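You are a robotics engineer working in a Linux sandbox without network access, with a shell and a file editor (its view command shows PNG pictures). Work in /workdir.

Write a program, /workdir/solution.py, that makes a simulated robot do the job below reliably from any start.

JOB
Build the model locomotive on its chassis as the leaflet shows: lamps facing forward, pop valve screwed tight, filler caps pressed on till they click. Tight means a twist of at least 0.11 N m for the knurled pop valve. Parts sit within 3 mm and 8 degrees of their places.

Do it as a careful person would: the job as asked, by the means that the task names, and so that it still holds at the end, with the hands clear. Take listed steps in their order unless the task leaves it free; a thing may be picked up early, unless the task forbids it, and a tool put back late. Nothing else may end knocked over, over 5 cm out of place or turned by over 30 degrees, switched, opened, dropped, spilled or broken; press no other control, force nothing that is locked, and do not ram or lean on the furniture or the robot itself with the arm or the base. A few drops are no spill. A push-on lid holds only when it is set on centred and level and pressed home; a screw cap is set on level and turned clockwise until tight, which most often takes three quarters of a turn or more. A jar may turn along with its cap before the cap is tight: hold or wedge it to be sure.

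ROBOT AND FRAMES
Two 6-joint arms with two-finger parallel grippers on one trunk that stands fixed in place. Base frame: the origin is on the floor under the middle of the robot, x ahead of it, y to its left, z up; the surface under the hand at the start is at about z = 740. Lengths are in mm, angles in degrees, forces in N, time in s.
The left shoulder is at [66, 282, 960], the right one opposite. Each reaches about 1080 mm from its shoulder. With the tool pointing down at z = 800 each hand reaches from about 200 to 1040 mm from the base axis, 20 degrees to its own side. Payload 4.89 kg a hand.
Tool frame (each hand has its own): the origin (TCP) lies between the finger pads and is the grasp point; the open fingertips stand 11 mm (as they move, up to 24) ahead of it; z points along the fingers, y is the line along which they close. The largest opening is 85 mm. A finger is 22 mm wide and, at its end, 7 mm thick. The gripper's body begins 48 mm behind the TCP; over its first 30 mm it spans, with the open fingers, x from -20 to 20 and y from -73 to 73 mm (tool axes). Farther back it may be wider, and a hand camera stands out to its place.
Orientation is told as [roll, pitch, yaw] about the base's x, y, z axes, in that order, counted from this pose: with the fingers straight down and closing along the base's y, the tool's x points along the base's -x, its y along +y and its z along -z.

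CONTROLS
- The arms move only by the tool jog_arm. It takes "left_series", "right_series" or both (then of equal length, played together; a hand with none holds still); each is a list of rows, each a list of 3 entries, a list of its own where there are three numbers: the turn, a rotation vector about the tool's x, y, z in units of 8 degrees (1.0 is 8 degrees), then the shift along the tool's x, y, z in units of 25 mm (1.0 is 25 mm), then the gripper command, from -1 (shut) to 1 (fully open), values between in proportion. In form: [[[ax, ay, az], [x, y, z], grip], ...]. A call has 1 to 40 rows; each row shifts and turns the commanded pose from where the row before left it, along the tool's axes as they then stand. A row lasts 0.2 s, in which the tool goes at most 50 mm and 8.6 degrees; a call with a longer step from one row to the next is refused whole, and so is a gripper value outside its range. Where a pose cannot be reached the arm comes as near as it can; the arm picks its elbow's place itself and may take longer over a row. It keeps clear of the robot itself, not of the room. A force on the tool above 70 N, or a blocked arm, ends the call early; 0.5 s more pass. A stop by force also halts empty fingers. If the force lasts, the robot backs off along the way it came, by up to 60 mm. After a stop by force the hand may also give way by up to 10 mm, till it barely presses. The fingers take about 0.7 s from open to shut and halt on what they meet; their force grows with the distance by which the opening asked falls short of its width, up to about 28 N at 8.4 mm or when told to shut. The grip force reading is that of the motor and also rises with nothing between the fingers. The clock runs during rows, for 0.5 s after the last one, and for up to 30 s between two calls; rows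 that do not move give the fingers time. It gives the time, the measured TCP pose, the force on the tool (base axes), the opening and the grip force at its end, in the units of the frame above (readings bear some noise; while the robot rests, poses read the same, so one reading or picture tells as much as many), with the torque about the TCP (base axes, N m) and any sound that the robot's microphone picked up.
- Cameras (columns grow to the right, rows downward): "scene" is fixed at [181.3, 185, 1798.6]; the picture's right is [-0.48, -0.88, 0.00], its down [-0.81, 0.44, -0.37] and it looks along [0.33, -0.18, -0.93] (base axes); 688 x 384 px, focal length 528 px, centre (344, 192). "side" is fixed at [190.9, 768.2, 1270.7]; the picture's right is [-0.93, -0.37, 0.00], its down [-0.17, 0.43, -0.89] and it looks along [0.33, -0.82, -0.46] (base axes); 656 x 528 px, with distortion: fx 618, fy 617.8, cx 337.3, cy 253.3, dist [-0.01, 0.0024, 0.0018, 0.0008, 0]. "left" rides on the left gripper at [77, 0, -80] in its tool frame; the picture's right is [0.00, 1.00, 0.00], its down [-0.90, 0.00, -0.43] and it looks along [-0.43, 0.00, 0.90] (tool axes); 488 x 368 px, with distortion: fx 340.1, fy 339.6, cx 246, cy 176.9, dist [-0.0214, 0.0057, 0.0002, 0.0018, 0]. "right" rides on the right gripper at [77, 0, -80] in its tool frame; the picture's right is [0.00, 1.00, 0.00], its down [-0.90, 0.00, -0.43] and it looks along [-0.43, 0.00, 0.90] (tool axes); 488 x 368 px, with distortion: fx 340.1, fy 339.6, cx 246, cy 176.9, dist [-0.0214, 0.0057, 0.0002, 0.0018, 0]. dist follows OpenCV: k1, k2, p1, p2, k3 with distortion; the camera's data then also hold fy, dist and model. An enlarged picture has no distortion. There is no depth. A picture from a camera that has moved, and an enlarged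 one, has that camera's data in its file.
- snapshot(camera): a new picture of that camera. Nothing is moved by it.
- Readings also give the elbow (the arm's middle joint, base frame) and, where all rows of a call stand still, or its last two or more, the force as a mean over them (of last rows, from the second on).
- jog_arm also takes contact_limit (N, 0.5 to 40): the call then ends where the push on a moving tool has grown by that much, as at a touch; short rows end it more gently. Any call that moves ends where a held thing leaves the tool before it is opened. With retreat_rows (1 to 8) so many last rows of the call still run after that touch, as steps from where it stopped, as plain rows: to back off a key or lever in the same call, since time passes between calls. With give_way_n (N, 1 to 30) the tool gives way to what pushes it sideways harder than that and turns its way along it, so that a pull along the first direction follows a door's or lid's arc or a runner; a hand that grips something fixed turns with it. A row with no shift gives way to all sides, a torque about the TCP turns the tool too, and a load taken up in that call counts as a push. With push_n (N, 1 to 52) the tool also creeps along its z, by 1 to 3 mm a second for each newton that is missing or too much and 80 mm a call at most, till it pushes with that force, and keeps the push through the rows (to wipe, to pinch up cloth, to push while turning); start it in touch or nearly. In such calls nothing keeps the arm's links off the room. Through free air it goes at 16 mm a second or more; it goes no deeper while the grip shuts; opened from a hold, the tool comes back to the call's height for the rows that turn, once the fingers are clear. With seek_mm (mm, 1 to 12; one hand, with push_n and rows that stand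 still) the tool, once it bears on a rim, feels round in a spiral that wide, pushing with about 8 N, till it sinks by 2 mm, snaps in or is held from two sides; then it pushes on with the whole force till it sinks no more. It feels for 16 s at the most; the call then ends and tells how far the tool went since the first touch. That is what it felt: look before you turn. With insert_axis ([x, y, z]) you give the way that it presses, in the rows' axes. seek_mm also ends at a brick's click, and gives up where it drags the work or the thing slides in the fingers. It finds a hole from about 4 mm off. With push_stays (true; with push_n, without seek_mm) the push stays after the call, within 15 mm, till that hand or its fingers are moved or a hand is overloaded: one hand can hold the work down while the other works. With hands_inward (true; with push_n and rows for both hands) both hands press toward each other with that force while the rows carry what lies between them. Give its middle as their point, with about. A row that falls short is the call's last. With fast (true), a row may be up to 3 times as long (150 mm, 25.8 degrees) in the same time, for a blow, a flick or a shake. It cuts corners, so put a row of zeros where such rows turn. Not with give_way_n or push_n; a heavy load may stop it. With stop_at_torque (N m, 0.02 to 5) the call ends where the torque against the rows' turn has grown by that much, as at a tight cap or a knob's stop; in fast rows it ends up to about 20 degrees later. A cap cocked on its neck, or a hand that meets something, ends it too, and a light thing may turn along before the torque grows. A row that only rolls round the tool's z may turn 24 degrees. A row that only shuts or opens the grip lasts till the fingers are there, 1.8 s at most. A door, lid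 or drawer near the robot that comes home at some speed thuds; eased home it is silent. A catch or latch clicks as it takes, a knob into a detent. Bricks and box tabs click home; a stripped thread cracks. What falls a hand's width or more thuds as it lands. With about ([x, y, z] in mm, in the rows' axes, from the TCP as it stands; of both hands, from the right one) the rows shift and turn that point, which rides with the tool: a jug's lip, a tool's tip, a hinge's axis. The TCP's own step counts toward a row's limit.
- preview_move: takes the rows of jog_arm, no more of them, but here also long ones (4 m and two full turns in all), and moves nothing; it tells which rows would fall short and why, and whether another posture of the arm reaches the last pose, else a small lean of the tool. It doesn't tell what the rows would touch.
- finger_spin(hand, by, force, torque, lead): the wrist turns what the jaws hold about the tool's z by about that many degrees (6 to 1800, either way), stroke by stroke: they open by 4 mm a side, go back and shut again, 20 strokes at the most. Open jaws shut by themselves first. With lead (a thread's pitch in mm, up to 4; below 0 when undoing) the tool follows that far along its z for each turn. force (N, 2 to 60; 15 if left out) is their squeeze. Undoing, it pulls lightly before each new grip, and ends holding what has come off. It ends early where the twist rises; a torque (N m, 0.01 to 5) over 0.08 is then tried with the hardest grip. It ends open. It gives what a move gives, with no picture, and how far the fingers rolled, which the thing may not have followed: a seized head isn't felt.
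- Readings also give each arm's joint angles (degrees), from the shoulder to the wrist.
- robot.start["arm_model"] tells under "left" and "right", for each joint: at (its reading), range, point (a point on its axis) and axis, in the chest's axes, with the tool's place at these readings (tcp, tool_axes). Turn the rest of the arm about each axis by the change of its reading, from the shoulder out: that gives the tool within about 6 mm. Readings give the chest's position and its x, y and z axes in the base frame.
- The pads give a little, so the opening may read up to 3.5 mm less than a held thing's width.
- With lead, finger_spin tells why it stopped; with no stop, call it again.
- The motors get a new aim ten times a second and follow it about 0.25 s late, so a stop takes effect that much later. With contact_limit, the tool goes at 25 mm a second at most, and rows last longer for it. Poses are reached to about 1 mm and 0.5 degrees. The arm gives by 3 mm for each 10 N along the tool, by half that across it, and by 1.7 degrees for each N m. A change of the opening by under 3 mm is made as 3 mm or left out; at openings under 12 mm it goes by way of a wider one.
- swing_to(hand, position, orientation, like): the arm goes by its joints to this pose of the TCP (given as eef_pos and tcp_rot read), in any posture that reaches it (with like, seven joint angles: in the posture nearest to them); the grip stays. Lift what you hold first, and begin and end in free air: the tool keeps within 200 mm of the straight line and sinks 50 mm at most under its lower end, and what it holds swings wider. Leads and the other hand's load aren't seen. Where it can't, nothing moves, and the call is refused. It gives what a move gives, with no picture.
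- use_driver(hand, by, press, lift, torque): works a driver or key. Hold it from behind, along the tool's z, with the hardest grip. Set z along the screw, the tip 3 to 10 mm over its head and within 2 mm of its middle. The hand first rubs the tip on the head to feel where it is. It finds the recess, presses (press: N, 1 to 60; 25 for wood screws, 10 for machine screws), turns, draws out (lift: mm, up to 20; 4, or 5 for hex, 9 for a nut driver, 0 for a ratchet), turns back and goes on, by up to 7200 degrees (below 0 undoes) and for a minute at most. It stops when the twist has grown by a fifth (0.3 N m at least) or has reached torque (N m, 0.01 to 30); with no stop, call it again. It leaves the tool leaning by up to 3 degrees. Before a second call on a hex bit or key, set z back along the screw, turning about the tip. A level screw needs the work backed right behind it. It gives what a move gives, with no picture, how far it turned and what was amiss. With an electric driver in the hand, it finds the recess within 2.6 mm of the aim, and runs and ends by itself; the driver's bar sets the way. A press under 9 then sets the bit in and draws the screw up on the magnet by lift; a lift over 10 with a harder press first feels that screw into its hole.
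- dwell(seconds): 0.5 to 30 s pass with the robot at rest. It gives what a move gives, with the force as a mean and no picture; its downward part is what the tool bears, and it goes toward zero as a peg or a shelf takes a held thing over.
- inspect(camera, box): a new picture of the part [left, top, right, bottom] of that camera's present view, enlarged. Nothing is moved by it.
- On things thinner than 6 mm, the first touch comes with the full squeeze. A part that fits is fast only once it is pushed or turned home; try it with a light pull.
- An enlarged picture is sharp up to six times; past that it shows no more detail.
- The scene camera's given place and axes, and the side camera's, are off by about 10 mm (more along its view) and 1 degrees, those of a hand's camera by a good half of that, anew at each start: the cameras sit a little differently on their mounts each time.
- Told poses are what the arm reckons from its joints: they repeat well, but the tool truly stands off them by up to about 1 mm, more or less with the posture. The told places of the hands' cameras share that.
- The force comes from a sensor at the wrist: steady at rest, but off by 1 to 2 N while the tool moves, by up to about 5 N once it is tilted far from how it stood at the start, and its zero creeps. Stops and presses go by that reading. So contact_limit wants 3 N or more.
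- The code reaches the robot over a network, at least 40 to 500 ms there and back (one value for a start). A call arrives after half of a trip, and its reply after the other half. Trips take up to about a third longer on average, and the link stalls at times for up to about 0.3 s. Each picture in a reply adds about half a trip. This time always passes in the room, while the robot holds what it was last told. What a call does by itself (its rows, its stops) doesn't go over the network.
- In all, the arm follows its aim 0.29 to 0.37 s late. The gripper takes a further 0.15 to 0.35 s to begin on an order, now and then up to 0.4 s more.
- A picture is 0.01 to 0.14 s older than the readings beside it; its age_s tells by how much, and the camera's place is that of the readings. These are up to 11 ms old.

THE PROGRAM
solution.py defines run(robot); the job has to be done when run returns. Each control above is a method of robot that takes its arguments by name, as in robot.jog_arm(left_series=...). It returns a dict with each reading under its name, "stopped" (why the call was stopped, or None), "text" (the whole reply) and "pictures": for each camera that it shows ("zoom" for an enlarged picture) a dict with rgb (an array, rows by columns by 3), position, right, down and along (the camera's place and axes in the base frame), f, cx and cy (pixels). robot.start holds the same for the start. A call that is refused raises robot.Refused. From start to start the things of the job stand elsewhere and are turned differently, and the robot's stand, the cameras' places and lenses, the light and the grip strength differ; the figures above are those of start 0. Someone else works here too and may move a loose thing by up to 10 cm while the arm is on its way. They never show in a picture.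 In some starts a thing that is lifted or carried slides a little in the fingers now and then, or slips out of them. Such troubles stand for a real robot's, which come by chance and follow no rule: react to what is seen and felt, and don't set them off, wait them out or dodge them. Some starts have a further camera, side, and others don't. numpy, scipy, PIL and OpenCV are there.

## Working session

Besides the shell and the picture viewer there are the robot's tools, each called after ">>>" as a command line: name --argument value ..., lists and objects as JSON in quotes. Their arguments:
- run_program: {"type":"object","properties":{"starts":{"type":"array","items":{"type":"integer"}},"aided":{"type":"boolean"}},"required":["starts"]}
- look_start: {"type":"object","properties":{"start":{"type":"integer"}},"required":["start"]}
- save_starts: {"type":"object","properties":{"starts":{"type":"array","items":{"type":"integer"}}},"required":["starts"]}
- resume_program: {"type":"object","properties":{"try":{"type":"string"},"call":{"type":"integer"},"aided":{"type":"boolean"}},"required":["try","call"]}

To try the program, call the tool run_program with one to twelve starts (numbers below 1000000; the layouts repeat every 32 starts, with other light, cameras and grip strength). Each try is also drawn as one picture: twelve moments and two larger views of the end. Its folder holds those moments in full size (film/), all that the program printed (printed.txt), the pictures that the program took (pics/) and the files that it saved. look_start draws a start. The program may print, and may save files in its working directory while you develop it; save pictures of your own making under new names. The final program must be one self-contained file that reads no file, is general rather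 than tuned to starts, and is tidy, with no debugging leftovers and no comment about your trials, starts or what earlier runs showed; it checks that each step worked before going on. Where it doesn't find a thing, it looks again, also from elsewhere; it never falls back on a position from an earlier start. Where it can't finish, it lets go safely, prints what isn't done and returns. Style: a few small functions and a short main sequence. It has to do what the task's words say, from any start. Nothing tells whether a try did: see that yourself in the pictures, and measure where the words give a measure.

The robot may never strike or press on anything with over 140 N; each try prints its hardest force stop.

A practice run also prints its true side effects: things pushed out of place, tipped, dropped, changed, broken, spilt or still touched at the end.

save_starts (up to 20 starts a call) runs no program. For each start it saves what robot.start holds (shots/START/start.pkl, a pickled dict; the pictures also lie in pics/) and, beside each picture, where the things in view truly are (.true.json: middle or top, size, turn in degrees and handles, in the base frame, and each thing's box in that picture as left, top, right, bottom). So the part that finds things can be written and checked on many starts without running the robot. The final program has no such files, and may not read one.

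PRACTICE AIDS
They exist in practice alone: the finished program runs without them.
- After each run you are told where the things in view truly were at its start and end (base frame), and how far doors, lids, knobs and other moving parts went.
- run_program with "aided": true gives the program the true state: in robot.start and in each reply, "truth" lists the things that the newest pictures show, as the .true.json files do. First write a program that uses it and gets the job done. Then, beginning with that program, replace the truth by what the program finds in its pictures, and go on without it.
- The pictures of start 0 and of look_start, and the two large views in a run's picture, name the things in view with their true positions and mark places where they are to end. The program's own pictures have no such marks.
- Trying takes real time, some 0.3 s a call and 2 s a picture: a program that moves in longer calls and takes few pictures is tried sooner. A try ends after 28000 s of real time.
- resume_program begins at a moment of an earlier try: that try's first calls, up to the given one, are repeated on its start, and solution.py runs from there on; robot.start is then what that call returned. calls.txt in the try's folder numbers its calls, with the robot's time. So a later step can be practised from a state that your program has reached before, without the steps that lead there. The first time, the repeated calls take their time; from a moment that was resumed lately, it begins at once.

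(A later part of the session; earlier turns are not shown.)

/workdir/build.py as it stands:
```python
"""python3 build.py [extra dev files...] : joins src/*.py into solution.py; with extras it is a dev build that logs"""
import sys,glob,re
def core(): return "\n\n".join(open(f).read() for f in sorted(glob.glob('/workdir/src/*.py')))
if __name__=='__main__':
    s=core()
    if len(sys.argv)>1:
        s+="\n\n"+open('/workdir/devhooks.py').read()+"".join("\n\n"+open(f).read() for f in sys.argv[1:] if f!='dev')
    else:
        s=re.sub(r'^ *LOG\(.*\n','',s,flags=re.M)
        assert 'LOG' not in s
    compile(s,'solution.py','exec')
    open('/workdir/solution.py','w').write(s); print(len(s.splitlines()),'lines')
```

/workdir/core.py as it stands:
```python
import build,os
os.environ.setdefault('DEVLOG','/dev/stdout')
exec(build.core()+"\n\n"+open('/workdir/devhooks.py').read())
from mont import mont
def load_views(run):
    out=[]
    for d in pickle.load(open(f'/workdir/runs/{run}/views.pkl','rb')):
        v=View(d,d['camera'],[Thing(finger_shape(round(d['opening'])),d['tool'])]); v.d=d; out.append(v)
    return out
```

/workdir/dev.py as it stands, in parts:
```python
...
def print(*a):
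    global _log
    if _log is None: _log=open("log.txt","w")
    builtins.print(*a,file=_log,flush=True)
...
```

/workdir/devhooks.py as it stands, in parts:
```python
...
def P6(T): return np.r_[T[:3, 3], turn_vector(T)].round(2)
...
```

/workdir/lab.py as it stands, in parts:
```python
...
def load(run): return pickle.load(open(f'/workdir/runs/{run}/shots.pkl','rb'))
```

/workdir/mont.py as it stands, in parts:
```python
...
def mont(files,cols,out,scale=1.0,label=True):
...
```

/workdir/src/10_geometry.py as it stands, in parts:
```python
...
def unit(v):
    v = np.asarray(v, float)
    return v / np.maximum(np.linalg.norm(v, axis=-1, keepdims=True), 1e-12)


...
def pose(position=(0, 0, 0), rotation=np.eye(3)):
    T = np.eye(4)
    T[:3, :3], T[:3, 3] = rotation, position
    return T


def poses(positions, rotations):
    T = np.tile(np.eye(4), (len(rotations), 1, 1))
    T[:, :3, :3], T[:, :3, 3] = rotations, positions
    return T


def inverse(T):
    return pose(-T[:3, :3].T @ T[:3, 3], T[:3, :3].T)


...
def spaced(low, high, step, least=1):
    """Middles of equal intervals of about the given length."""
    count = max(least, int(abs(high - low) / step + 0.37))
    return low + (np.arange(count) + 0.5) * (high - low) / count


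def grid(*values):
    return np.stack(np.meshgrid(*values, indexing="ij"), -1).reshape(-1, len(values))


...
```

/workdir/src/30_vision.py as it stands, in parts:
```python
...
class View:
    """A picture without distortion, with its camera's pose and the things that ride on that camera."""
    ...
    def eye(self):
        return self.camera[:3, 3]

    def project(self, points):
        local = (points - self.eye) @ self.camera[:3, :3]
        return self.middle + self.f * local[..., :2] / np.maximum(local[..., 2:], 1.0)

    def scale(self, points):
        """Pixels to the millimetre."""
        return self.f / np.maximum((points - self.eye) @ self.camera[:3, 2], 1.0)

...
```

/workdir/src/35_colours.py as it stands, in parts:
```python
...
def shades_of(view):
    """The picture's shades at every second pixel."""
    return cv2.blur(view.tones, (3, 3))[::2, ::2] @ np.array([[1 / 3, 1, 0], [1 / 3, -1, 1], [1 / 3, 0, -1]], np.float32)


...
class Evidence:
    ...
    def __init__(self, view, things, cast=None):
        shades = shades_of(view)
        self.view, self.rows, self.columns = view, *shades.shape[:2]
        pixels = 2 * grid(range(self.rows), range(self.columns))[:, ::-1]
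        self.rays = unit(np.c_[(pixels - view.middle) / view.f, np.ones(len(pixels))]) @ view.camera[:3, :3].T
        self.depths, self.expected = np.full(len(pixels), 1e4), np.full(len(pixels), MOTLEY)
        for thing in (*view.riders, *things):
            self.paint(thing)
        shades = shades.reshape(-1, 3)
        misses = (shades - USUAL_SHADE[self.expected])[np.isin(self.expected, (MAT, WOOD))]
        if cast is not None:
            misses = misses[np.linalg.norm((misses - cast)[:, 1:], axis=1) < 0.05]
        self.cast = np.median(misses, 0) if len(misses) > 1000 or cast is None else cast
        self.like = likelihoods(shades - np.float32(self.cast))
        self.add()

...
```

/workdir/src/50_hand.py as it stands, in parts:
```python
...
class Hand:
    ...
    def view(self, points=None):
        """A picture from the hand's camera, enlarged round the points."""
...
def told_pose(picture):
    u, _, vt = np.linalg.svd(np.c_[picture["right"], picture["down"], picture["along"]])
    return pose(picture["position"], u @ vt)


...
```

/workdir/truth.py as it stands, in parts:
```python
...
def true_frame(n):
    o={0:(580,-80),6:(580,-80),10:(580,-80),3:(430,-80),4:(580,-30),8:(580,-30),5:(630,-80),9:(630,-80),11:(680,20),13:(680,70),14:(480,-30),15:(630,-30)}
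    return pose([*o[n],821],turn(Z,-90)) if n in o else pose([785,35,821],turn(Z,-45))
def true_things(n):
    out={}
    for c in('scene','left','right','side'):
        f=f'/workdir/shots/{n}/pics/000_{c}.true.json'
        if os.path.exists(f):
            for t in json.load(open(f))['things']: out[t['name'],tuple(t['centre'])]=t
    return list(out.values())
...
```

```bash
cd /workdir; cat exp1.py exp3.py t12.py truth.py mock.py
```

```text
def centred(k,c,R): return pose(np.array(c,float)-R@k.centre,R)
def RV(*a): return pose(a[:3],Rotation.from_rotvec(a[3:],degrees=True).as_matrix())
def seed(bench):
    bench.chassis.pose=pose([480,-30,821],turn(Z,-90))
    L=[(TANK,[313,276,767],-67),(TANK,[327,127,767],-90),(BOILER,[561,256,785],35),(SMOKEBOX,[302,24,786],-78),(CHIMNEY,[300,-309,772],0),(DOME,[550,-440,755],0),(GAS,[312,-153,771],0),
       (FRONT,[433,192,797],-90),(BUNKER,[433,277,797],-90),(LAMP,[454,-211,761],40),(LAMP,[388,-193,761],0)]
    bench.loose=[Thing(k,centred(k,c,turn(Z,y))) for k,c,y in L]
    bench.loose+=[Thing(BUFFER,RV(274.74,-234.64,752.94,-112.27,-7.23,97.01)),Thing(BUFFER,RV(372.77,-113.69,757.65,-2.74,77.93,29.4)),Thing(DOOR,RV(428.47,-258.42,778.07,66.97,75.19,-73.27)),Thing(ROOF,RV(382.97,-361.88,756.23,1.42,-7.89,-15.75))]
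    bench.loose+=[Thing(VALVE,RV(386.45,-4.02,759.75,98.45,-74.2,121.11)),Thing(CAP,pose([395,131,749])),Thing(CAP,pose([443.2,146,749]))]
def examine(bench,hand,part,n=2):
    views=[]; T0=part.pose
    for _ in range(n):
        views.append(next_view(bench,hand,part,views))
        part.pose=fit_edges(part.shape,part.pose,views,bench.things(part),reaches=(3,2,1.2,.7,.4,.3),prior=(T0,np.diag([.5,.5,3,1,1,.1])))
    LOG('examined',getattr(part.shape,'name',''),P6(part.pose),'moved',P6(inverse(T0)@part.pose),'support',np.round(edge_support(part.shape,part.pose,views,bench.things(part)),2),'views',[v.index for v in views])
    return views
def goal_of(bench,step):
    T=bench.frame@step.place
    if step.host:
        off=(bench.built[step.host].pose@inverse(step.host.place)@step.place-T)[:3,3]; T=shifted(T,off*[1,1,0])
    return T
def show(p): LOG('  plan',p.hand.side,'cost',p.cost,'w',p.width,'grip',p.grip[:3,3],'z',p.grip[:3,2],'leans',angle_between((p.start@p.grip)[:3,2],-Z).round(),angle_between((p.end@p.grip)[:3,2],-Z).round())
def state(hand,end,tag):
    part=hand.load[0]; r=hand.robot.last
    LOG('   ',tag,'off seat',P6(inverse(end)@hand.pose@hand.load[1]),'F',hand.force,'Tq',r.get(hand.side+'_wrist_torque'),'op',hand.opening)
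def inhand(bench,hand):
    part,held=hand.load; v=hand.view(apply(part.pose,part.shape.hull)); T0=hand.pose@held
    T=fit_edges(part.shape,T0,[v],reaches=(1.5,1,.6,.4,.3)); LOG('    in hand',P6(inverse(hand.pose)@T@inverse(held)),np.round(edge_support(part.shape,T,[v]),2),'view',v.index)
    return v
def look(bench,part):
    hand=bench.hands[int(part.centre[1]>bench.frame[1,3])]
    make_way_for(bench,hand)
    if hand.asked<OPEN: hand.set_fingers(OPEN)
    examine(bench,hand,part)
def lift(bench,plan,part):
    show(plan); hand=plan.hand
    take(bench,plan,part); inhand(bench,hand)
    if part.shape is DOOR: hand.slide(shifted(hand.pose,plan.start[:3,2]*24),4)
    hand.slide(way_out(bench,hand,hand.pose,Z,12),5); LOG('    lifted F',hand.force)
def release(bench,plan):
    hand=plan.hand; hand.load=None; hand.set_fingers(min(plan.width+2*FINGER_GAP,OPEN))
    hand.slide(way_out(bench,hand,hand.pose,plan.way,20),6); hand.slide(advanced(hand.pose,-20),10); hand.set_fingers(OPEN)
def lower(bench,plan,depth):
    hand=plan.hand; end=plan.end
    tool=lambda h: shifted(end,h*plan.way)@inverse(hand.load[1])
    above=way_out(bench,hand,tool(0),plan.way,depth+8); travel(bench,hand,shifted(above,6*plan.way)); hand.slide(above,3); hand.slide(tool(depth+3),5,contact_limit=5); state(hand,end,'over'); inhand(bench,hand)
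    hand.slide(tool(-3),2,contact_limit=4); state(hand,end,'touch')
def press(bench,hand,part,force):
    top=apply(part.pose,at(z=part.shape.hull[:,2].max()))
    tools=[pose(top+(tip_reach(0)+10)*Z,turn(Z,y)@DOWN) for y in range(-180,180,30)]
    tool=max(tools,key=lambda T:min(hand_room(hand.side,T,0,bench.things()),8)-np.linalg.norm(turn_vector(T@inverse(hand.pose)))/100)
    hand.set_fingers(0); travel(bench,hand,advanced(tool,-8)); hand.slide(advanced(tool,5),3); hand.slide(advanced(tool,14),2,contact_limit=4); LOG('  press touch',(inverse(tool)@hand.pose)[:3,3]-[0,0,10],hand.force)
    hand.push(-Z,force,rows=10); LOG('  pressed',(inverse(tool)@hand.pose)[:3,3]-[0,0,10],hand.force)
    hand.slide(advanced(tool,-25)); hand.set_fingers(OPEN)
def mount(bench,step,part):
    goal=goal_of(bench,step); k=step.kind
    for _ in range(3):
        look(bench,part); t=time.time(); plan=best_plan(bench,part,goal@k.twins,goal[:3,2],k is VALVE); LOG('  planned in',time.time()-t)
        if plan: break
        plan=plan_setting_down(bench,part,goal); lift(bench,plan,part); lower(bench,plan,4); part.pose=plan.end; release(bench,plan)
    hand=plan.hand; end=plan.end
    lift(bench,plan,part); lower(bench,plan,k.depth)
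    if k is not VALVE and (inverse(end)@hand.pose@hand.load[1])[2,3]>3:
        hand.push(-end[:3,2],12,seek_mm=4); state(hand,end,'seek')
    else: hand.push(-end[:3,2],5 if k is VALVE else 12,rows=8); state(hand,end,'push')
    if k is VALVE:
        for i in range(5):
            r=hand.note(hand.robot.finger_spin(hand=hand.side,by=270,torque=0.14,lead=1.0)); state(hand,end,'spin')
            if i and 'tight' in r['text']: break
    inhand(bench,hand)
    hand.load=None; part.pose=goal; bench.loose.remove(part); bench.built[step]=part; release(bench,plan)
    if k is CAP: press(bench,hand,part,32)
    examine(bench,hand,part); LOG('SEATED',k.name,P6(inverse(goal)@part.pose))
def begin(robot):
    robot=Spy(robot); bench=Bench(robot); seed(bench)
    for i,h in enumerate(bench.hands):
        make_way_for(bench,h); calibrate(bench,h,i==0)
    LOG('frame',P6(bench.frame))
    return bench
def run(robot):
    try:
        bench=begin(robot)
        for step in leaflet_steps():
            LOG('=====',step.kind.name)
            try: mount(bench,step,[p for p in bench.loose if p.shape is step.kind][0])
            except (Setback,AttributeError) as e:
                LOG('SETBACK',repr(e))
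                if any(h.load for h in bench.hands): raise
                for h in bench.hands:
                    if h.asked<OPEN: h.set_fingers(min(OPEN,h.opening+8)); h.slide(advanced(h.pose,-50)); h.set_fingers(OPEN)
    except Exception: LOG(traceback.format_exc())
    dump(); pickle.dump(_NOW,open('now.pkl','wb'))
def run(robot):
    try:
        robot=Spy(robot); bench=Bench(robot)
        tr=robot.start['truth']; tr=tr['things'] if isinstance(tr,dict) else tr
        t=[t for t in tr if t['name']=='cab front'][0]; T=pose(t['centre'],turn(Z,t['yaw']))@pose([222,47,24]); bench.chassis.pose=T; LOG('seed',P6(T))
        views=[]
        for i,h in enumerate(bench.hands):
            make_way_for(bench,h); calibrate(bench,h,i==0); LOG('frame',P6(bench.frame)); views+=sweep(bench,h)
        park(bench,h); p=robot.snapshot(camera='scene')['pictures']['scene']; pickle.dump(p,open('scene.pkl','wb'))
    except Exception: LOG(traceback.format_exc())
    dump()
import sys
from core import *
exec(open('truth.py').read()); exec(open('mock.py').read())
for run in sys.argv[1:]:
    n=int(run.split('start')[1]); V0=load_views(run); V=V0[6:22]+V0[28:]; F=V[-1].d['frame']; off=F[:3,3]-true_frame(n)[:3,3]
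    bench=Bench(Mock(n)); bench.chassis.pose=F
    casts={s:Evidence(V0[0 if s=='right' else 22],bench.things()).cast for s in MIRROR}
    E=[Evidence(v,bench.things(),casts[v.d['side']]) for v in V]; TT=true_things(n); kinds=[s.kind for s in leaflet_steps()]; print(run); t00=time.time()
    for k in LARGEST_FIRST:
      for _ in range(kinds.count(k)):
        t0=time.time(); s=locate(bench,k,E)
        if not s: print(k.name,'none'); continue
        th=s.part; d=[np.linalg.norm(np.array(t['centre'])+off-th.centre) for t in TT]; i=np.argmin(d); t=TT[i]
        tilt=angle_between(th.pose[:3,2],Z); yaw=np.degrees(np.arctan2(th.pose[1,0],th.pose[0,0])); per=360/len(k.twins); dy=(yaw-t['yaw']+per/2)%per-per/2
        bad=(k is not VALVE and d[i]>3 and not(k is CAP and d[i]>25)) or (k not in(DOOR,BUFFER,VALVE) and d[i]<25 and abs(tilt-t['tilt'])>8) or (abs(dy)*(per>20)>8 and t['tilt']<45) or s.support<.55 or s.match<.4
        if bad or os.environ.get('ALL'): print('  %-15s sup %.2f match %.2f merit %6.0f  d %5.1f %s tilt %3.0f/%3.0f dyaw %4.0f  %.1fs'%(k.name,s.support,s.match,s.merit,d[i],'' if NAMES[t['name']] is k else t['name'],tilt,t['tilt'],dy*(per>20),time.time()-t0))
        bench.loose.append(th)
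        for e in E: e.add(th)
    print('  time',round(time.time()-t00))
import json
def true_frame(n):
    o={0:(580,-80),6:(580,-80),10:(580,-80),3:(430,-80),4:(580,-30),8:(580,-30),5:(630,-80),9:(630,-80),11:(680,20),13:(680,70),14:(480,-30),15:(630,-30)}
    return pose([*o[n],821],turn(Z,-90)) if n in o else pose([785,35,821],turn(Z,-45))
def true_things(n):
    out={}
    for c in('scene','left','right','side'):
        f=f'/workdir/shots/{n}/pics/000_{c}.true.json'
        if os.path.exists(f):
            for t in json.load(open(f))['things']: out[t['name'],tuple(t['centre'])]=t
    return list(out.values())
NAMES={'black smokebox':SMOKEBOX,'brass dome':DOME,'cab front':FRONT,'cab roof':ROOF,'coal bunker':BUNKER,'copper capped chimney':CHIMNEY,'front buffer':BUFFER,'green boiler':BOILER,'red gas tank':GAS,'side tank':TANK,'smokebox door':DOOR,'tank filler cap':CAP,'white head lamp':LAMP}
KN={k.name:k for k in [s.kind for s in leaflet_steps()]}
CN='GREEN RED BRASS COPPER WHITE BLACK SLATE STEEL WOOD MAT'.split()
def render(view,things,step=2):
    px=grid(range(0,view.size[1],step),range(0,view.size[0],step))[:,::-1]
    rays=unit(np.c_[(px-view.middle)/view.f,np.ones(len(px))])@view.camera[:3,:3].T
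    D=np.full(len(rays),np.inf); C=np.full(len(rays),-1); I=np.full(len(rays),-1)
    for i,t in enumerate(things):
        d,c=t.hits(view.eye,rays); m=d<D; D[m]=d[m]; C[m]=c[m]; I[m]=i
    sh=view.rgb[::step,::step].shape[:2]
    return D.reshape(sh),C.reshape(sh),I.reshape(sh)
"""kinematic stand-in for the robot, for testing planners offline"""
class Mock:
    class Refused(Exception): pass
    def __init__(s,n):
        s.start=pickle.load(open(f'/workdir/shots/{n}/start.pkl','rb')); s.st={k:v for k,v in s.start.items() if k not in('pictures','arm_model')}; s.held={}; s.calls=0; s.rows=0
        s.T={h:pose(s.st[h+'_eef_pos'],Rotation.from_euler('xyz',s.st[h+'_tcp_rot'],degrees=True).as_matrix()@DOWN) for h in MIRROR}
    def preview_move(s,**k): return {'text':'every row is in reach'}
    def jog_arm(s,**k):
        s.calls+=1
        for h in MIRROR:
            for r,t,g in k.get(h+'_series',[]):
                assert np.linalg.norm(r)*8<=8.6 and np.linalg.norm(t)*25<=50,(r,t)
                s.T[h]=s.T[h]@pose(np.array(t)*25,Rotation.from_rotvec(np.array(r)*8,degrees=True).as_matrix()); s.st[h+'_opening']=max(85*(g+1)/2,s.held.get(h,0)); s.rows+=1
            s.st[h+'_eef_pos']=s.T[h][:3,3].tolist(); s.st[h+'_tcp_rot']=Rotation.from_matrix(s.T[h][:3,:3]@DOWN).as_euler('xyz',degrees=True).tolist()
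        s.st['text']=''; s.st['stopped']=None
        return dict(s.st)
```

View /workdir/start0/pics/000_scene.png

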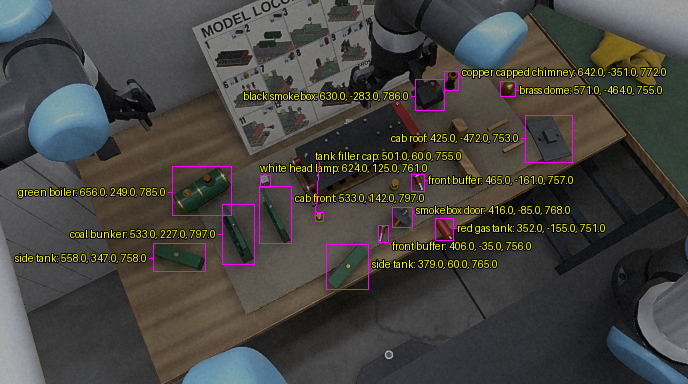

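```bash
cd /workdir; export OMP_NUM_THREADS=1 OPENBLAS_NUM_THREADS=1; cat mont.py; python3 -c "
from core import *
ims=[pickle.load(open(f'shots/{n}/start.pkl','rb'))['pictures']['scene']['rgb'] for n in range(16)]
print([i.shape for i in ims])
print([sorted(pickle.load(open(f'shots/{n}/start.pkl','rb'))['pictures']) for n in range(16)])
mont(ims,4,'v/scenes.png',0.7)
"
```

```text
import sys,numpy as np,cv2
from PIL import Image
def mont(files,cols,out,scale=1.0,label=True):
    ims=[np.array(Image.open(f).convert('RGB')) if isinstance(f,str) else f for f in files]
    ims=[cv2.resize(i,None,fx=scale,fy=scale,interpolation=cv2.INTER_AREA if scale<1 else cv2.INTER_CUBIC) for i in ims]
    h=max(i.shape[0] for i in ims); w=max(i.shape[1] for i in ims)
    rows=(len(ims)+cols-1)//cols
    M=np.zeros((rows*h,cols*w,3),np.uint8)
    for k,i in enumerate(ims):
        i=i.copy()
        if label and isinstance(files[k],str): cv2.putText(i,files[k].split('/')[-1][:-4],(2,12),0,0.4,(255,255,0),1)
        M[k//cols*h:k//cols*h+i.shape[0],k%cols*w:k%cols*w+i.shape[1]]=i
    Image.fromarray(M).save(out)
if __name__=='__main__':
    mont(sys.argv[4:],int(sys.argv[2]),sys.argv[1],float(sys.argv[3]))
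[(384, 688, 3), (384, 688, 3), (384, 688, 3), (384, 688, 3), (384, 688, 3), (384, 688, 3), (384, 688, 3), (384, 688, 3), (384, 688, 3), (384, 688, 3), (384, 688, 3), (384, 688, 3), (384, 688, 3), (384, 688, 3), (384, 688, 3), (384, 688, 3)]
[['left', 'right', 'scene', 'side'], ['left', 'right', 'scene', 'side'], ['left', 'right', 'scene', 'side'], ['left', 'right', 'scene', 'side'], ['left', 'right', 'scene', 'side'], ['left', 'right', 'scene', 'side'], ['left', 'right', 'scene', 'side'], ['left', 'right', 'scene', 'side'], ['left', 'right', 'scene', 'side'], ['left', 'right', 'scene', 'side'], ['left', 'right', 'scene', 'side'], ['left', 'right', 'scene', 'side'], ['left', 'right', 'scene', 'side'], ['left', 'right', 'scene', 'side'], ['left', 'right', 'scene', 'side'], ['left', 'right', 'scene', 'side']]
```

View /workdir/v/scenes.png

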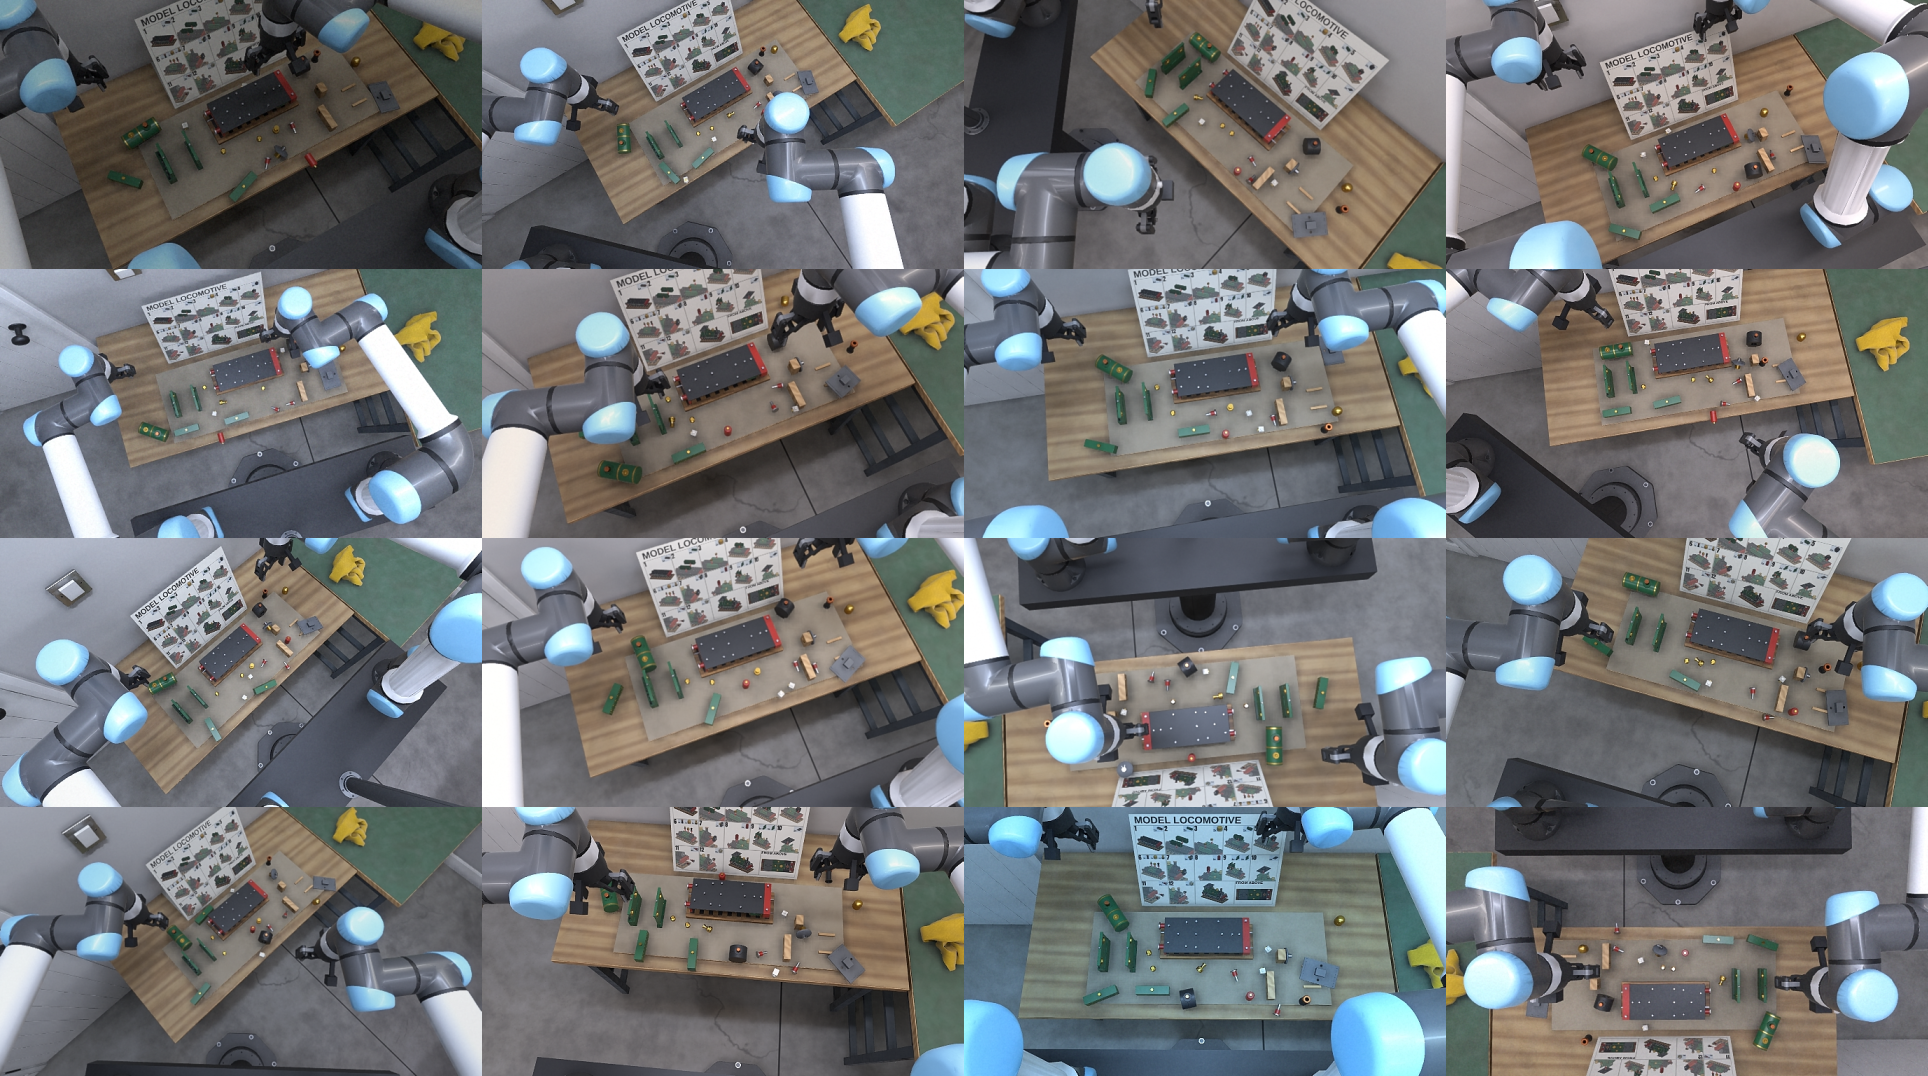

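```bash
cd /workdir; export OMP_NUM_THREADS=1 OPENBLAS_NUM_THREADS=1; python3 - <<'EOF'
import re
p='src/30_vision.py'; s=open(p).read()
s=s.replace('''    def scale(self, points):''','''    def rays(self, pixels):
        return unit(np.c_[(pixels - self.middle) / self.f, np.ones(len(pixels))]) @ self.camera[:3, :3].T

    def scale(self, points):''')
open(p,'w').write(s)
p='src/35_colours.py'; s=open(p).read()
s=s.replace('''        self.rays = unit(np.c_[(pixels - view.middle) / view.f, np.ones(len(pixels))]) @ view.camera[:3, :3].T
''','''        self.rays = view.rays(pixels)
''')
s+='''

def spot_chassis(view, height):
    """Where the picture shows a plain deck with a red beam at about this height, and how clearly (up to 1)."""
    shades, rng = shades_of(view), np.random.default_rng(0)
    deck, beam = grid(spaced(-128, 106, 18), spaced(-56, 56, 18)), grid((108, 116), spaced(-54, 54, 12))
    rim = np.vstack([grid(spaced(-124, 122, 20), (-61, 61)), grid((-132, 130), spaced(-54, 54, 12))])

    def placed(guesses):
        return poses(np.c_[guesses[:, :2], np.full(len(guesses), height)],
                     Rotation.from_rotvec(np.outer(guesses[:, 2], Z)).as_matrix())

    def clarity(guesses):
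        T, found = placed(guesses), []
        for points in (deck, beam, rim):
            pixels = view.project(np.einsum("nij,kj->nki", T[:, :3, :2], points) + T[:, None, :3, 3])
            u, v = np.moveaxis(np.clip(pixels / 2 + 0.5, 0, np.array(shades.shape[1::-1]) - 1).astype(int), -1, 0)
            found.append(shades[v, u])
        deck_off, beam_off, rim_off = (part - np.median(found[0], 1, keepdims=True) for part in found)
        plain, outside = (1 / (1 + np.sum((off / [0.25, 0.05, 0.05]) ** 2, -1) ** 2) for off in (deck_off, rim_off))
        red, beyond = (np.clip((off[..., 1] - np.abs(off[..., 2])) / 0.35, 0, 1) for off in (beam_off, rim_off))
        return plain.mean(1) * red.mean(1) * (1 - 0.7 * (outside + beyond).mean(1))

    redness = shades[..., 1] - shades[..., 2]
    rays = view.rays(2 * np.argwhere(redness > np.median(redness) + 0.25)[:, ::-1])
    rays = rays[rays[:, 2] < -0.2]
    if not len(rays):
        return pose(), 0.0
    rays, yaws = rays[rng.integers(len(rays), size=12000)], rng.uniform(0, 2 * np.pi, 12000)
    beams = view.eye + rays * ((height - view.eye[2]) / rays[:, 2:])
    guesses = np.c_[beams[:, :2] - 112 * np.c_[np.cos(yaws), np.sin(yaws)], yaws]
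    for spread in (10, 6, 4, 2, 1, 0):
        guesses = np.repeat(guesses[np.argsort(-clarity(guesses))[:40]], 30, axis=0)
        guesses += spread * rng.normal(size=guesses.shape) * [1, 1, 0.008]
    return placed(guesses)[0], clarity(guesses[:1])[0]
'''
open(p,'w').write(s)
EOF
cat > t14.py <<'EOF'
from core import *
exec(open('truth.py').read())
for n in range(16):
    st=pickle.load(open(f'shots/{n}/start.pkl','rb')); out=[]
    for c in ('scene','side','left','right'):
        p=st['pictures'][c]; t=time.time(); T,s=spot_chassis(View(p,told_pose(p)),821); d=P6(inverse(true_frame(n))@T)
        out.append('%s %.2f (%4.0f %4.0f %4.0f)'%(c,s,d[0],d[1],d[5]))
    print(n,*out,round(time.time()-t,1))
for run in ('014_start0','014_start1','014_start3','013_start14'):
    V=load_views(run)
    for v in V[:6]:
        T,s=spot_chassis(v,821); d=P6(inverse(true_frame(int(run.split('start')[1])))@T); print('%.2f (%4.0f %4.0f %4.0f)'%(s,d[0],d[1],d[5]),end='  ')
    print()
EOF
python3 t14.py
```

```text
0 scene 0.88 (   5   28   -0) side 0.73 (   2    4   -1) left 0.08 (-242  225  -69) right 0.92 (  -6   -3    0) 1.3
1 scene 0.87 ( -28    5   -1) side 0.73 (  -9   17    1) left 0.47 ( -32   -2  180) right 0.69 ( -14   -5   -0) 1.2
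2 scene 0.88 (  17   16   -1) side 0.71 ( -35   19   -2) left 0.67 ( -27   -3  180) right 0.37 ( -15 -182   -2) 1.2
3 scene 0.86 (   2  -27    0) side 0.71 (   3    8   -2) left 0.34 (   1  308  -90) right 0.23 ( -39  121    2) 1.2
4 scene 0.86 (  -2  -34    1) side 0.68 (  24  -17    0) left 0.36 ( -45  210   89) right 0.86 (  -5    3    2) 1.2
5 scene 0.90 (   0   16    0) side 0.71 ( -13   15   -1) left 0.66 ( -17  -11 -178) right 0.94 (   1    3    0) 1.1
6 scene 0.90 ( -20   -5   -0) side 0.75 ( -26    5    0) left 0.32 (-188  -32   90) right 0.83 (  -3    2   -1) 1.1
7 scene 0.88 (   9    2    0) side 0.76 (   3   -4   -1) left 0.68 ( -25    6  180) right 0.24 ( -27 -163  -44) 1.3
8 scene 0.83 ( -21  -12   -1) side 0.68 (   6  -18    0) left 0.84 ( -17   -0 -179) right 0.63 (  -0   -5   -0) 1.2
9 scene 0.86 (   5   13   -1) side 0.73 (  -6  -10    1) left 0.44 (-126  -77   72) right 0.62 (   5   -4    1) 1.2
10 scene 0.76 (   9    1    0) side 0.74 (  -8  -12    0) left 0.52 (-115  -72   72) right 0.82 (  -6   -7   -1) 1.2
11 scene 0.91 (  10   14   -0) side 0.74 (   3    4   -1) left 0.76 ( -23   -0 -178) right 0.79 (  -1    1    2) 1.4
12 scene 0.81 (   3    2   -1) side 0.64 (  23  -20   -1) left 0.63 ( -14    3  178) right 0.41 ( 220  -67  158) 1.2
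13 scene 0.85 (  16    7    2) side 0.66 (  -5    8 -176) left 0.67 ( -22   -5 -179) right 0.70 (   9    3   -1) 1.2
14 scene 0.92 (   2    8   -1) side 0.79 ( -10   14   -1) left 0.15 ( -87  236  -82) right 0.15 (-132  225   -5) 1.4
15 scene 0.93 (  -2   12   -0) side 0.72 (   4   -1   -2) left 0.81 ( -21   -1 -178) right 0.85 (   1  -10   -0) 1.3
0.82 (  -6   -4   -1)  0.75 (  -2   -4   -1)  0.87 (  -0    1   -2)  0.40 ( 164  132  -99)  0.74 ( -13    0    0)  0.92 (  -3    4   -1)  
0.92 (  -6   11   -0)  0.58 (   0    6   -2)  0.92 (   1    5    2)  0.75 (   6    3    2)  0.62 ( -10    5    0)  0.96 (  -7   -3    0)  
0.80 (  -3    6    1)  0.89 (   2    7    1)  0.88 (   3   -0    1)  0.44 ( 177  102 -111)  0.96 (  -3    5    1)  0.95 (   1    4   -1)  
0.77 (  -4    5   -1)  0.86 (   1    4    1)  0.87 (   4   -5    1)  0.50 ( 180   89 -107)  0.95 (  -4    3    0)  0.95 (  -4    3    1)  
```

```bash
cd /workdir; export OMP_NUM_THREADS=1 OPENBLAS_NUM_THREADS=1; cp -r src src_ctx3; python3 - <<'EOF'
from core import *
exec(open('truth.py').read())
import collections
T=collections.defaultdict(list)
for n in range(16):
    for t in true_things(n): T[t['name']].append(int(t['tilt']))
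for k,v in T.items(): print(k,sorted(collections.Counter(v).items()))
EOF
./L 013 | grep -E "in hand|touch|seek|push|SEATED|=====" | cut -c1-170 | head -120
```

```text
side tank [(0, 27), (6, 2), (7, 1), (15, 1), (19, 1)]
green boiler [(0, 15), (10, 1)]
black smokebox [(0, 16)]
smokebox door [(1, 7), (10, 1), (23, 1), (41, 1), (42, 1), (59, 1), (60, 1), (61, 1), (63, 1), (81, 1)]
copper capped chimney [(0, 15), (90, 1)]
brass dome [(0, 14), (21, 1), (95, 1)]
red gas tank [(0, 13), (90, 3)]
cab front [(0, 16)]
coal bunker [(0, 16)]
cab roof [(0, 3), (6, 1), (7, 1), (8, 1), (9, 1), (10, 1), (11, 1), (12, 2), (14, 4), (15, 1)]
front buffer [(13, 6), (14, 2), (17, 10), (22, 2), (23, 1), (24, 1), (26, 1), (27, 1), (28, 2), (35, 2), (37, 1), (101, 1), (124, 1), (150, 1)]
white head lamp [(0, 29), (90, 3)]
tank filler cap [(0, 16)]
36#40 ===== side tank
54#56 in hand [-0.3 0.1 0.04 -0.18 0.22 0.28] [0.92 180. ] view 14
62#62 in hand [-0.23 0.16 -0.05 -0.23 -0.03 0.24] [0.88 180. ] view 15
64#63 touch off seat [0.09 -0.36 0.79 -0. 0.28 0.08] F [0.2 0.4 0.7] Tq [0.01, 0.01, 0.01] op 24.0
68#64 push off seat [0.2 -0.46 0.59 -0. 0.08 0.08] F [-1.9 -1.5 10.1] Tq [0.09, 0.03, 0.02] op 24.0
69#65 in hand [-0.09 0.22 -0.13 -0.13 -0.24 0.25] [0.87 180. ] view 16
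76#75 SEATED side tank [-0.12 -0.07 0.75 -0.19 -0.24 -0.03]
76#75 ===== side tank
97#92 in hand [0.36 0.05 0.41 0.59 -0.22 0.38] [0.9 176. ] view 21
106#98 in hand [0.48 0. 0.35 0.22 -0.65 0.44] [0.83 176. ] view 22
109#99 touch off seat [0.43 0.39 0.87 0.1 -0.02 -0.02] F [0.8 0.1 1. ] Tq [0.0, 0.08, 0.01] op 24.0
111#100 push off seat [0.48 0.44 0.57 0. 0.08 -0.12] F [-1.2 1.8 9.7] Tq [0.02, 0.01, 0.01] op 24.0
112#101 in hand [0.47 -0.13 0.26 -0.02 -0.51 0.37] [0.8 176. ] view 23
121#111 SEATED side tank [-0.01 0.45 0.49 -0.05 -0.11 -0.22]
121#111 ===== filler cap
132#124 in hand [-1.25 -0. 2.26 -0.53 -0.44 -22.89] [0.83 75. ] view 28
145#131 in hand [0.35 0.11 0.44 0.65 -1.21 -35.98] [0.87 77. ] view 29
147#132 touch off seat [0.08 0.21 2.06 0.1 0.1 0.08] F [0.2 -0.1 0.6] Tq [0.01, 0.01, 0.03] op 16.1
150#133 push off seat [0.32 0.61 0.95 -0.2 -0.1 0.08] F [-1.1 1.4 11.5] Tq [-0.02, 0.05, 0.02] op 16.1
151#134 in hand [-1.97 -0.05 1.88 -0.61 0.83 8.32] [0.79 72. ] view 30
158#143 press touch [-0.28 -0.06 -2.28] [-0.6 0.5 0.9]
161#144 < jog_arm {'push_n': 32, 'insert_axis': [-0.00, 0.00, 0.99]} {'heard': 'snap'} | heard: snap
167#152 SEATED filler cap [0.3 0.63 0.98 0.07 -0.02 2.6 ]
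167#152 ===== filler cap
179#165 in hand [2.39 -2.61 -2.67 -4.35 -2.23 -0.48] [0.06 63. ] view 35
186#171 in hand [-0.13 0.09 0.68 0.35 -0.64 -2.11] [0.89 76. ] view 36
188#172 touch off seat [0.21 0.6 2.46 0.1 -0.05 0.08] F [0.5 0.4 1.1] Tq [-0.07, 0.06, 0.02] op 16.1
192#173 push off seat [0.14 0.72 1.86 0.2 -0.15 0.08] F [-1.7 0.1 11.1] Tq [-0.08, 0.12, 0.03] op 16.1
192#174 in hand [-2.62 0.05 3.1 -0.69 0.93 -6.33] [0.82 73. ] view 37
199#183 press touch [0.29 0.02 -2.03] [-0.1 0.3 0.3]
202#184 < jog_arm {'push_n': 32, 'insert_axis': [-0.00, 1.08e-19, 0.99]} {'heard': 'snap'} | heard: snap
207#192 SEATED filler cap [0.49 0.28 1.16 0. -0.41 -4.48]
207#192 ===== boiler
221#206 in hand [1.08 0.02 -0.21 -0.2 -0.96 -0.06] [0.82 521. ] view 42
229#212 in hand [1.13 0.05 -0.33 -0.05 -1. 0.02] [0.83 521. ] view 43
231#213 touch off seat [-0.08 0.37 0.19 -0.2 0. -0.22] F [0.1 0.3 -2.2] Tq [-0.1, 0.03, 0.0] op 59.5
234#214 push off seat [0.12 0.57 0.09 -0.2 0. -0.22] F [-2.2 2.3 9.2] Tq [0.09, 0.11, 0.1] op 59.5
235#215 in hand [1.13 0.08 -0.48 -0.03 -0.97 -0.03] [0.83 521. ] view 44
242#225 SEATED boiler [0.26 0.46 0.54 0.2 0.12 -0.25]
242#225 ===== smokebox
263#241 in hand [-0.87 0.26 -0.47 0.85 0.47 0.02] [0.83 251. ] view 49
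271#247 in hand [0.14 0.25 -0.61 0.58 -0.08 0.16] [0.62 253. ] view 50
273#248 touch off seat [-0.05 0.8 3.44 0.1 -0.24 -0.22] F [1.1 0.6 -2.3] Tq [-0.08, 0.03, 0.01] op 53.5
294#249 < jog_arm {'push_n': 12, 'insert_axis': [0.00, -0.00, 0.99], 'seek_mm': 4} {'the right tool went since the first touch': [-0.3, 0.5, -0.3]} | the right tool went 
294#249 seek off seat [-0.3 0.68 -0.45 0.6 -0.44 0.28] F [7.5 3.4 3.3] Tq [-0.13, -0.12, -0.05] op 53.5
295#250 in hand [-0.89 0.25 -0.62 0.31 -0.52 0.46] [0.56 251. ] view 51
302#260 SEATED smokebox [-0.34 0.5 0.17 0.11 0.12 0.12]
302#260 ===== chimney
313#273 in hand [-0.5 0.06 -0.51 -0.83 -0.27 -0.24] [0.89 136. ] view 56
319#279 in hand [-0.53 0.05 -0.51 -0.84 -0.05 -0.08] [0.87 136. ] view 57
321#280 touch off seat [-0.4 -0.53 0.43 -0.39 0.18 -0.01] F [-0.9 0. 0.4] Tq [0.03, -0.11, 0.03] op 22.3
324#281 push off seat [-0.08 -0.46 0.23 -0.48 0.18 -0.09] F [-2.5 -1.2 10.5] Tq [-0.05, -0.04, 0.01] op 22.3
325#282 in hand [-0.45 0.99 -0.61 3.17 0.71 -15.33] [0.81 136. ] view 58
332#292 SEATED chimney [-0.5 -0.1 0.98 -0.27 -0.14 6.77]
332#292 ===== dome
344#305 in hand [1.73 0.23 -3.31 0.07 -0.82 5.74] [0.92 75. ] view 63
354#311 in hand [2.63 0.55 -3.88 0.62 -2.17 5.55] [0.91 69. ] view 64
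356#312 touch off seat [1.01 -0.16 9.54 0.1 -0.05 0.08] F [0.5 1.1 -0.2] Tq [-0.04, 0.04, 0.02] op 28.1
360#313 < jog_arm {'push_n': 12, 'insert_axis': [0.00, -0.00, 0.99], 'seek_mm': 4} {'stopped': 'stopped in row 5 (right hand): it sank and bears again, or is held from tw
360#313 seek off seat [1.69 -0.36 -2.46 -0.1 -0.15 0.08] F [0. 0.8 1.7] Tq [-0.06, -0.04, 0.0] op 28.1
361#314 in hand [1.94 0.13 -5.22 -1.03 1.64 -14.23] [0.89 60. ] view 65
367#324 SEATED dome [-0.28 0.01 1.36 0.05 0.13 -10.66]
367#324 ===== pop valve
393#343 in hand [-2.62 0.99 0.88 1.95 2.85 2.11] [0.84 86. ] view 70
404#350 in hand [-2.86 0.32 1.06 0.25 3.05 0.35] [0.83 88. ] view 71
405#351 touch off seat [-0.09 -0.42 0.19 -0.07 0.23 -0.07] F [1.2 -0.1 0.3] Tq [0.02, 0.1, 0.14] op 19.2
437#374 in hand [-0.71 -1.08 0.1 -2.33 0.08 -5.1 ] [0.82 84. ] view 74
445#380 in hand [-2.51 1.31 1.1 3.51 4.47 0.82] [0.78 87. ] view 75
447#381 touch off seat [-0.39 0.45 0.54 -0.07 0.07 0.13] F [1.8 0.4 0.3] Tq [-0.05, 0.11, 0.16] op 13.7
476#403 in hand [-0.68 -0.1 1.8 -0.61 -0.11 -0.34] [0.82 97. ] view 78
484#409 in hand [-0.48 -0.1 1.64 -0.6 0.46 1.33] [0.83 97. ] view 79
486#410 touch off seat [0.17 0.2 4.81 0.1 0.06 0.08] F [0.8 -0.2 0. ] Tq [0.02, 0.04, 0.01] op 19.9
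489#411 push off seat [0.21 0.06 4.81 0.1 0.06 0.08] F [0.2 1. 4.6] Tq [0.03, 0.13, 0.0] op 19.9
583#417 in hand [-0.49 0.29 3.23 0.63 -1.2 13.65] [0.81 95. ] view 80
590#427 SEATED pop valve [0.09 -0.18 0.83 0.14 0.11 0.33]
590#427 ===== smokebox door
611#442 in hand [-0.58 7.77 1.1 24.31 0.34 0.45] [0.54 199. ] view 85
620#449 in hand [4.83 9.84 -7.09 28.92 -5.21 5.72] [0.23 199. ] view 86
624#450 touch off seat [0.4 0.04 -0.51 0.32 -0.18 0.2 ] F [0.4 -0.1 0.1] Tq [-0.18, 0.06, 0.0] op 12.8
628#451 push off seat [-0. 0.17 -1.45 0.42 -0.68 0.2 ] F [-0.2 -11.7 3. ] Tq [-0.33, 0.04, 0.01] op 12.8
629#452 in hand [-0.54 -8.1 0.59 -18.39 -0.26 3.81] [0.25 196. ] view 87
636#462 SEATED smokebox door [0.38 0.23 0.86 0.21 0.49 0.54]
636#462 ===== gas tank
651#476 in hand [-1.61 0.25 0.44 -0.17 -0.31 5.74] [0.89 137. ] view 92
662#482 in hand [-2.4 0.25 1.09 -0.03 -1.85 4.53] [0.7 138. ] view 93
664#483 touch off seat [-0.44 -0.47 5.95 -0. -0.28 -0.02] F [-0.7 -0.6 -1.1] Tq [-0.05, -0.03, 0.0] op 21.6
674#484 < jog_arm {'push_n': 12, 'insert_axis': [0.00, 0.0, 0.99], 'seek_mm': 4} {'stopped': 'stopped in row 5 (right hand): it sank and bears again, or is held from two 
674#484 seek off seat [-0.92 -0.52 0.46 -0.1 -0.68 0.18] F [-0.4 0.2 2.1] Tq [-0.06, 0.01, 0.0] op 21.6
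674#485 in hand [-1.59 0.31 0.29 -0.08 -1.52 7.08] [0.37 136. ] view 94
683#495 SEATED gas tank [0.12 -0.02 0.86 -0.2 -0.24 21.53]
683#495 ===== coal bunker
699#510 in hand [-0.19 0. 0.29 0.18 -0.11 0.23] [0.78 464. ] view 99
707#516 in hand [-0.34 -0.1 0.62 -0.24 -0.23 0.05] [0.73 368. ] view 100
708#517 touch off seat [0.15 0.62 7.6 0.24 0. 0.08] F [0.3 0.4 -1.7] Tq [-0.05, 0.05, 0.0] op 7.9
730#518 < jog_arm {'push_n': 12, 'insert_axis': [0.00, 0.0, 0.99], 'seek_mm': 4} {'the left tool went since the first touch': [-0.6, 2.3, -1.1]} | the left tool went sinc
730#518 seek off seat [-2.09 0.52 -0.81 0.64 -0.09 0.98] F [1.5 -0.8 2.1] Tq [-0.02, -0.2, -0.09] op 7.9
731#519 in hand [-0.47 0.4 -1.19 1.54 0.49 0.58] [0.71 396. ] view 101
738#529 SEATED coal bunker [-0.06 -0.18 0.08 0.02 -0.08 0.49]
738#529 ===== cab front
746#542 in hand [0.73 0.09 -0.81 0.65 0.28 -0.03] [0.76 368. ] view 106
754#548 in hand [0.41 0.07 -0.71 0.45 0.56 -0.01] [0.72 367. ] view 107
756#549 touch off seat [0.08 0.28 -0.06 0.17 0.1 -0.12] F [0.1 0.2 0.3] Tq [-0.05, -0.03, 0.01] op 7.9
759#550 push off seat [-0.32 0.28 -0.06 0.17 0.1 -0.12] F [-1.6 0.7 11.8] Tq [0.05, 0.13, 0.01] op 7.9
760#551 in hand [0.04 -0.03 -0.03 -0.17 -0.14 0.09] [0.74 366. ] view 108
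766#561 SEATED cab front [0.22 -0.2 0.44 -0.05 0.07 -0.36]
766#561 ===== cab roof
783#578 ===== buffer
796#592 in hand [-1.03 -0.27 1.76 -1.52 -0.64 -0.13] [0.79 137. ] view 115
808#599 in hand [-0.6 -1.07 1.48 -3.52 -1.35 0.73] [0.69 138. ] view 116
811#600 touch off seat [-0.41 0.93 -0.25 -0.33 -0.15 -0. ] F [-0.8 -3.4 -1.1] Tq [0.24, -0.12, -0.17] op 21.6
814#601 push off seat [-0.42 0.78 -0.48 -0.3 -0.59 0.1 ] F [1.1 -11. -0.7] Tq [0.09, -0.17, -0.09] op 21.6
815#602 in hand [-3.91 -2.07 3.91 -6.06 3.16 -1.82] [0.38 143. ] view 117
823#612 SEATED buffer [0.67 0.67 0.21 0.68 2.19 0.03]
823#612 ===== buffer
835#625 in hand [-0.46 2.25 1.18 6.19 -1.05 -0.8 ] [0.75 138. ] view 122
843#631 in hand [-0.56 0.76 1.3 2.12 -1.52 -0.57] [0.67 142. ] view 123
844#632 touch off seat [-0.39 0.03 16.65 -0.06 0.15 0.2 ] F [0.8 2.1 0. ] Tq [-0.33, 0.11, -0.16] op 22.1
871#633 < jog_arm {'push_n': 12, 'insert_axis': [0.99, 0.00, 0.00], 'seek_mm': 4} {'the right tool went since the first touch': [-1.9, 3.9, -2.7]} | the right tool went s
871#633 seek off seat [1.55 -1.7 -3.88 -0.08 -0.66 3.9 ] F [5.8 -4.5 -1.8] Tq [-0.46, 0.06, -0.28] op 22.1
872#634 in hand [4.27 -10.64 -4.68 -35.01 2.81 -6.12] [0.23 142. ] view 124
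```

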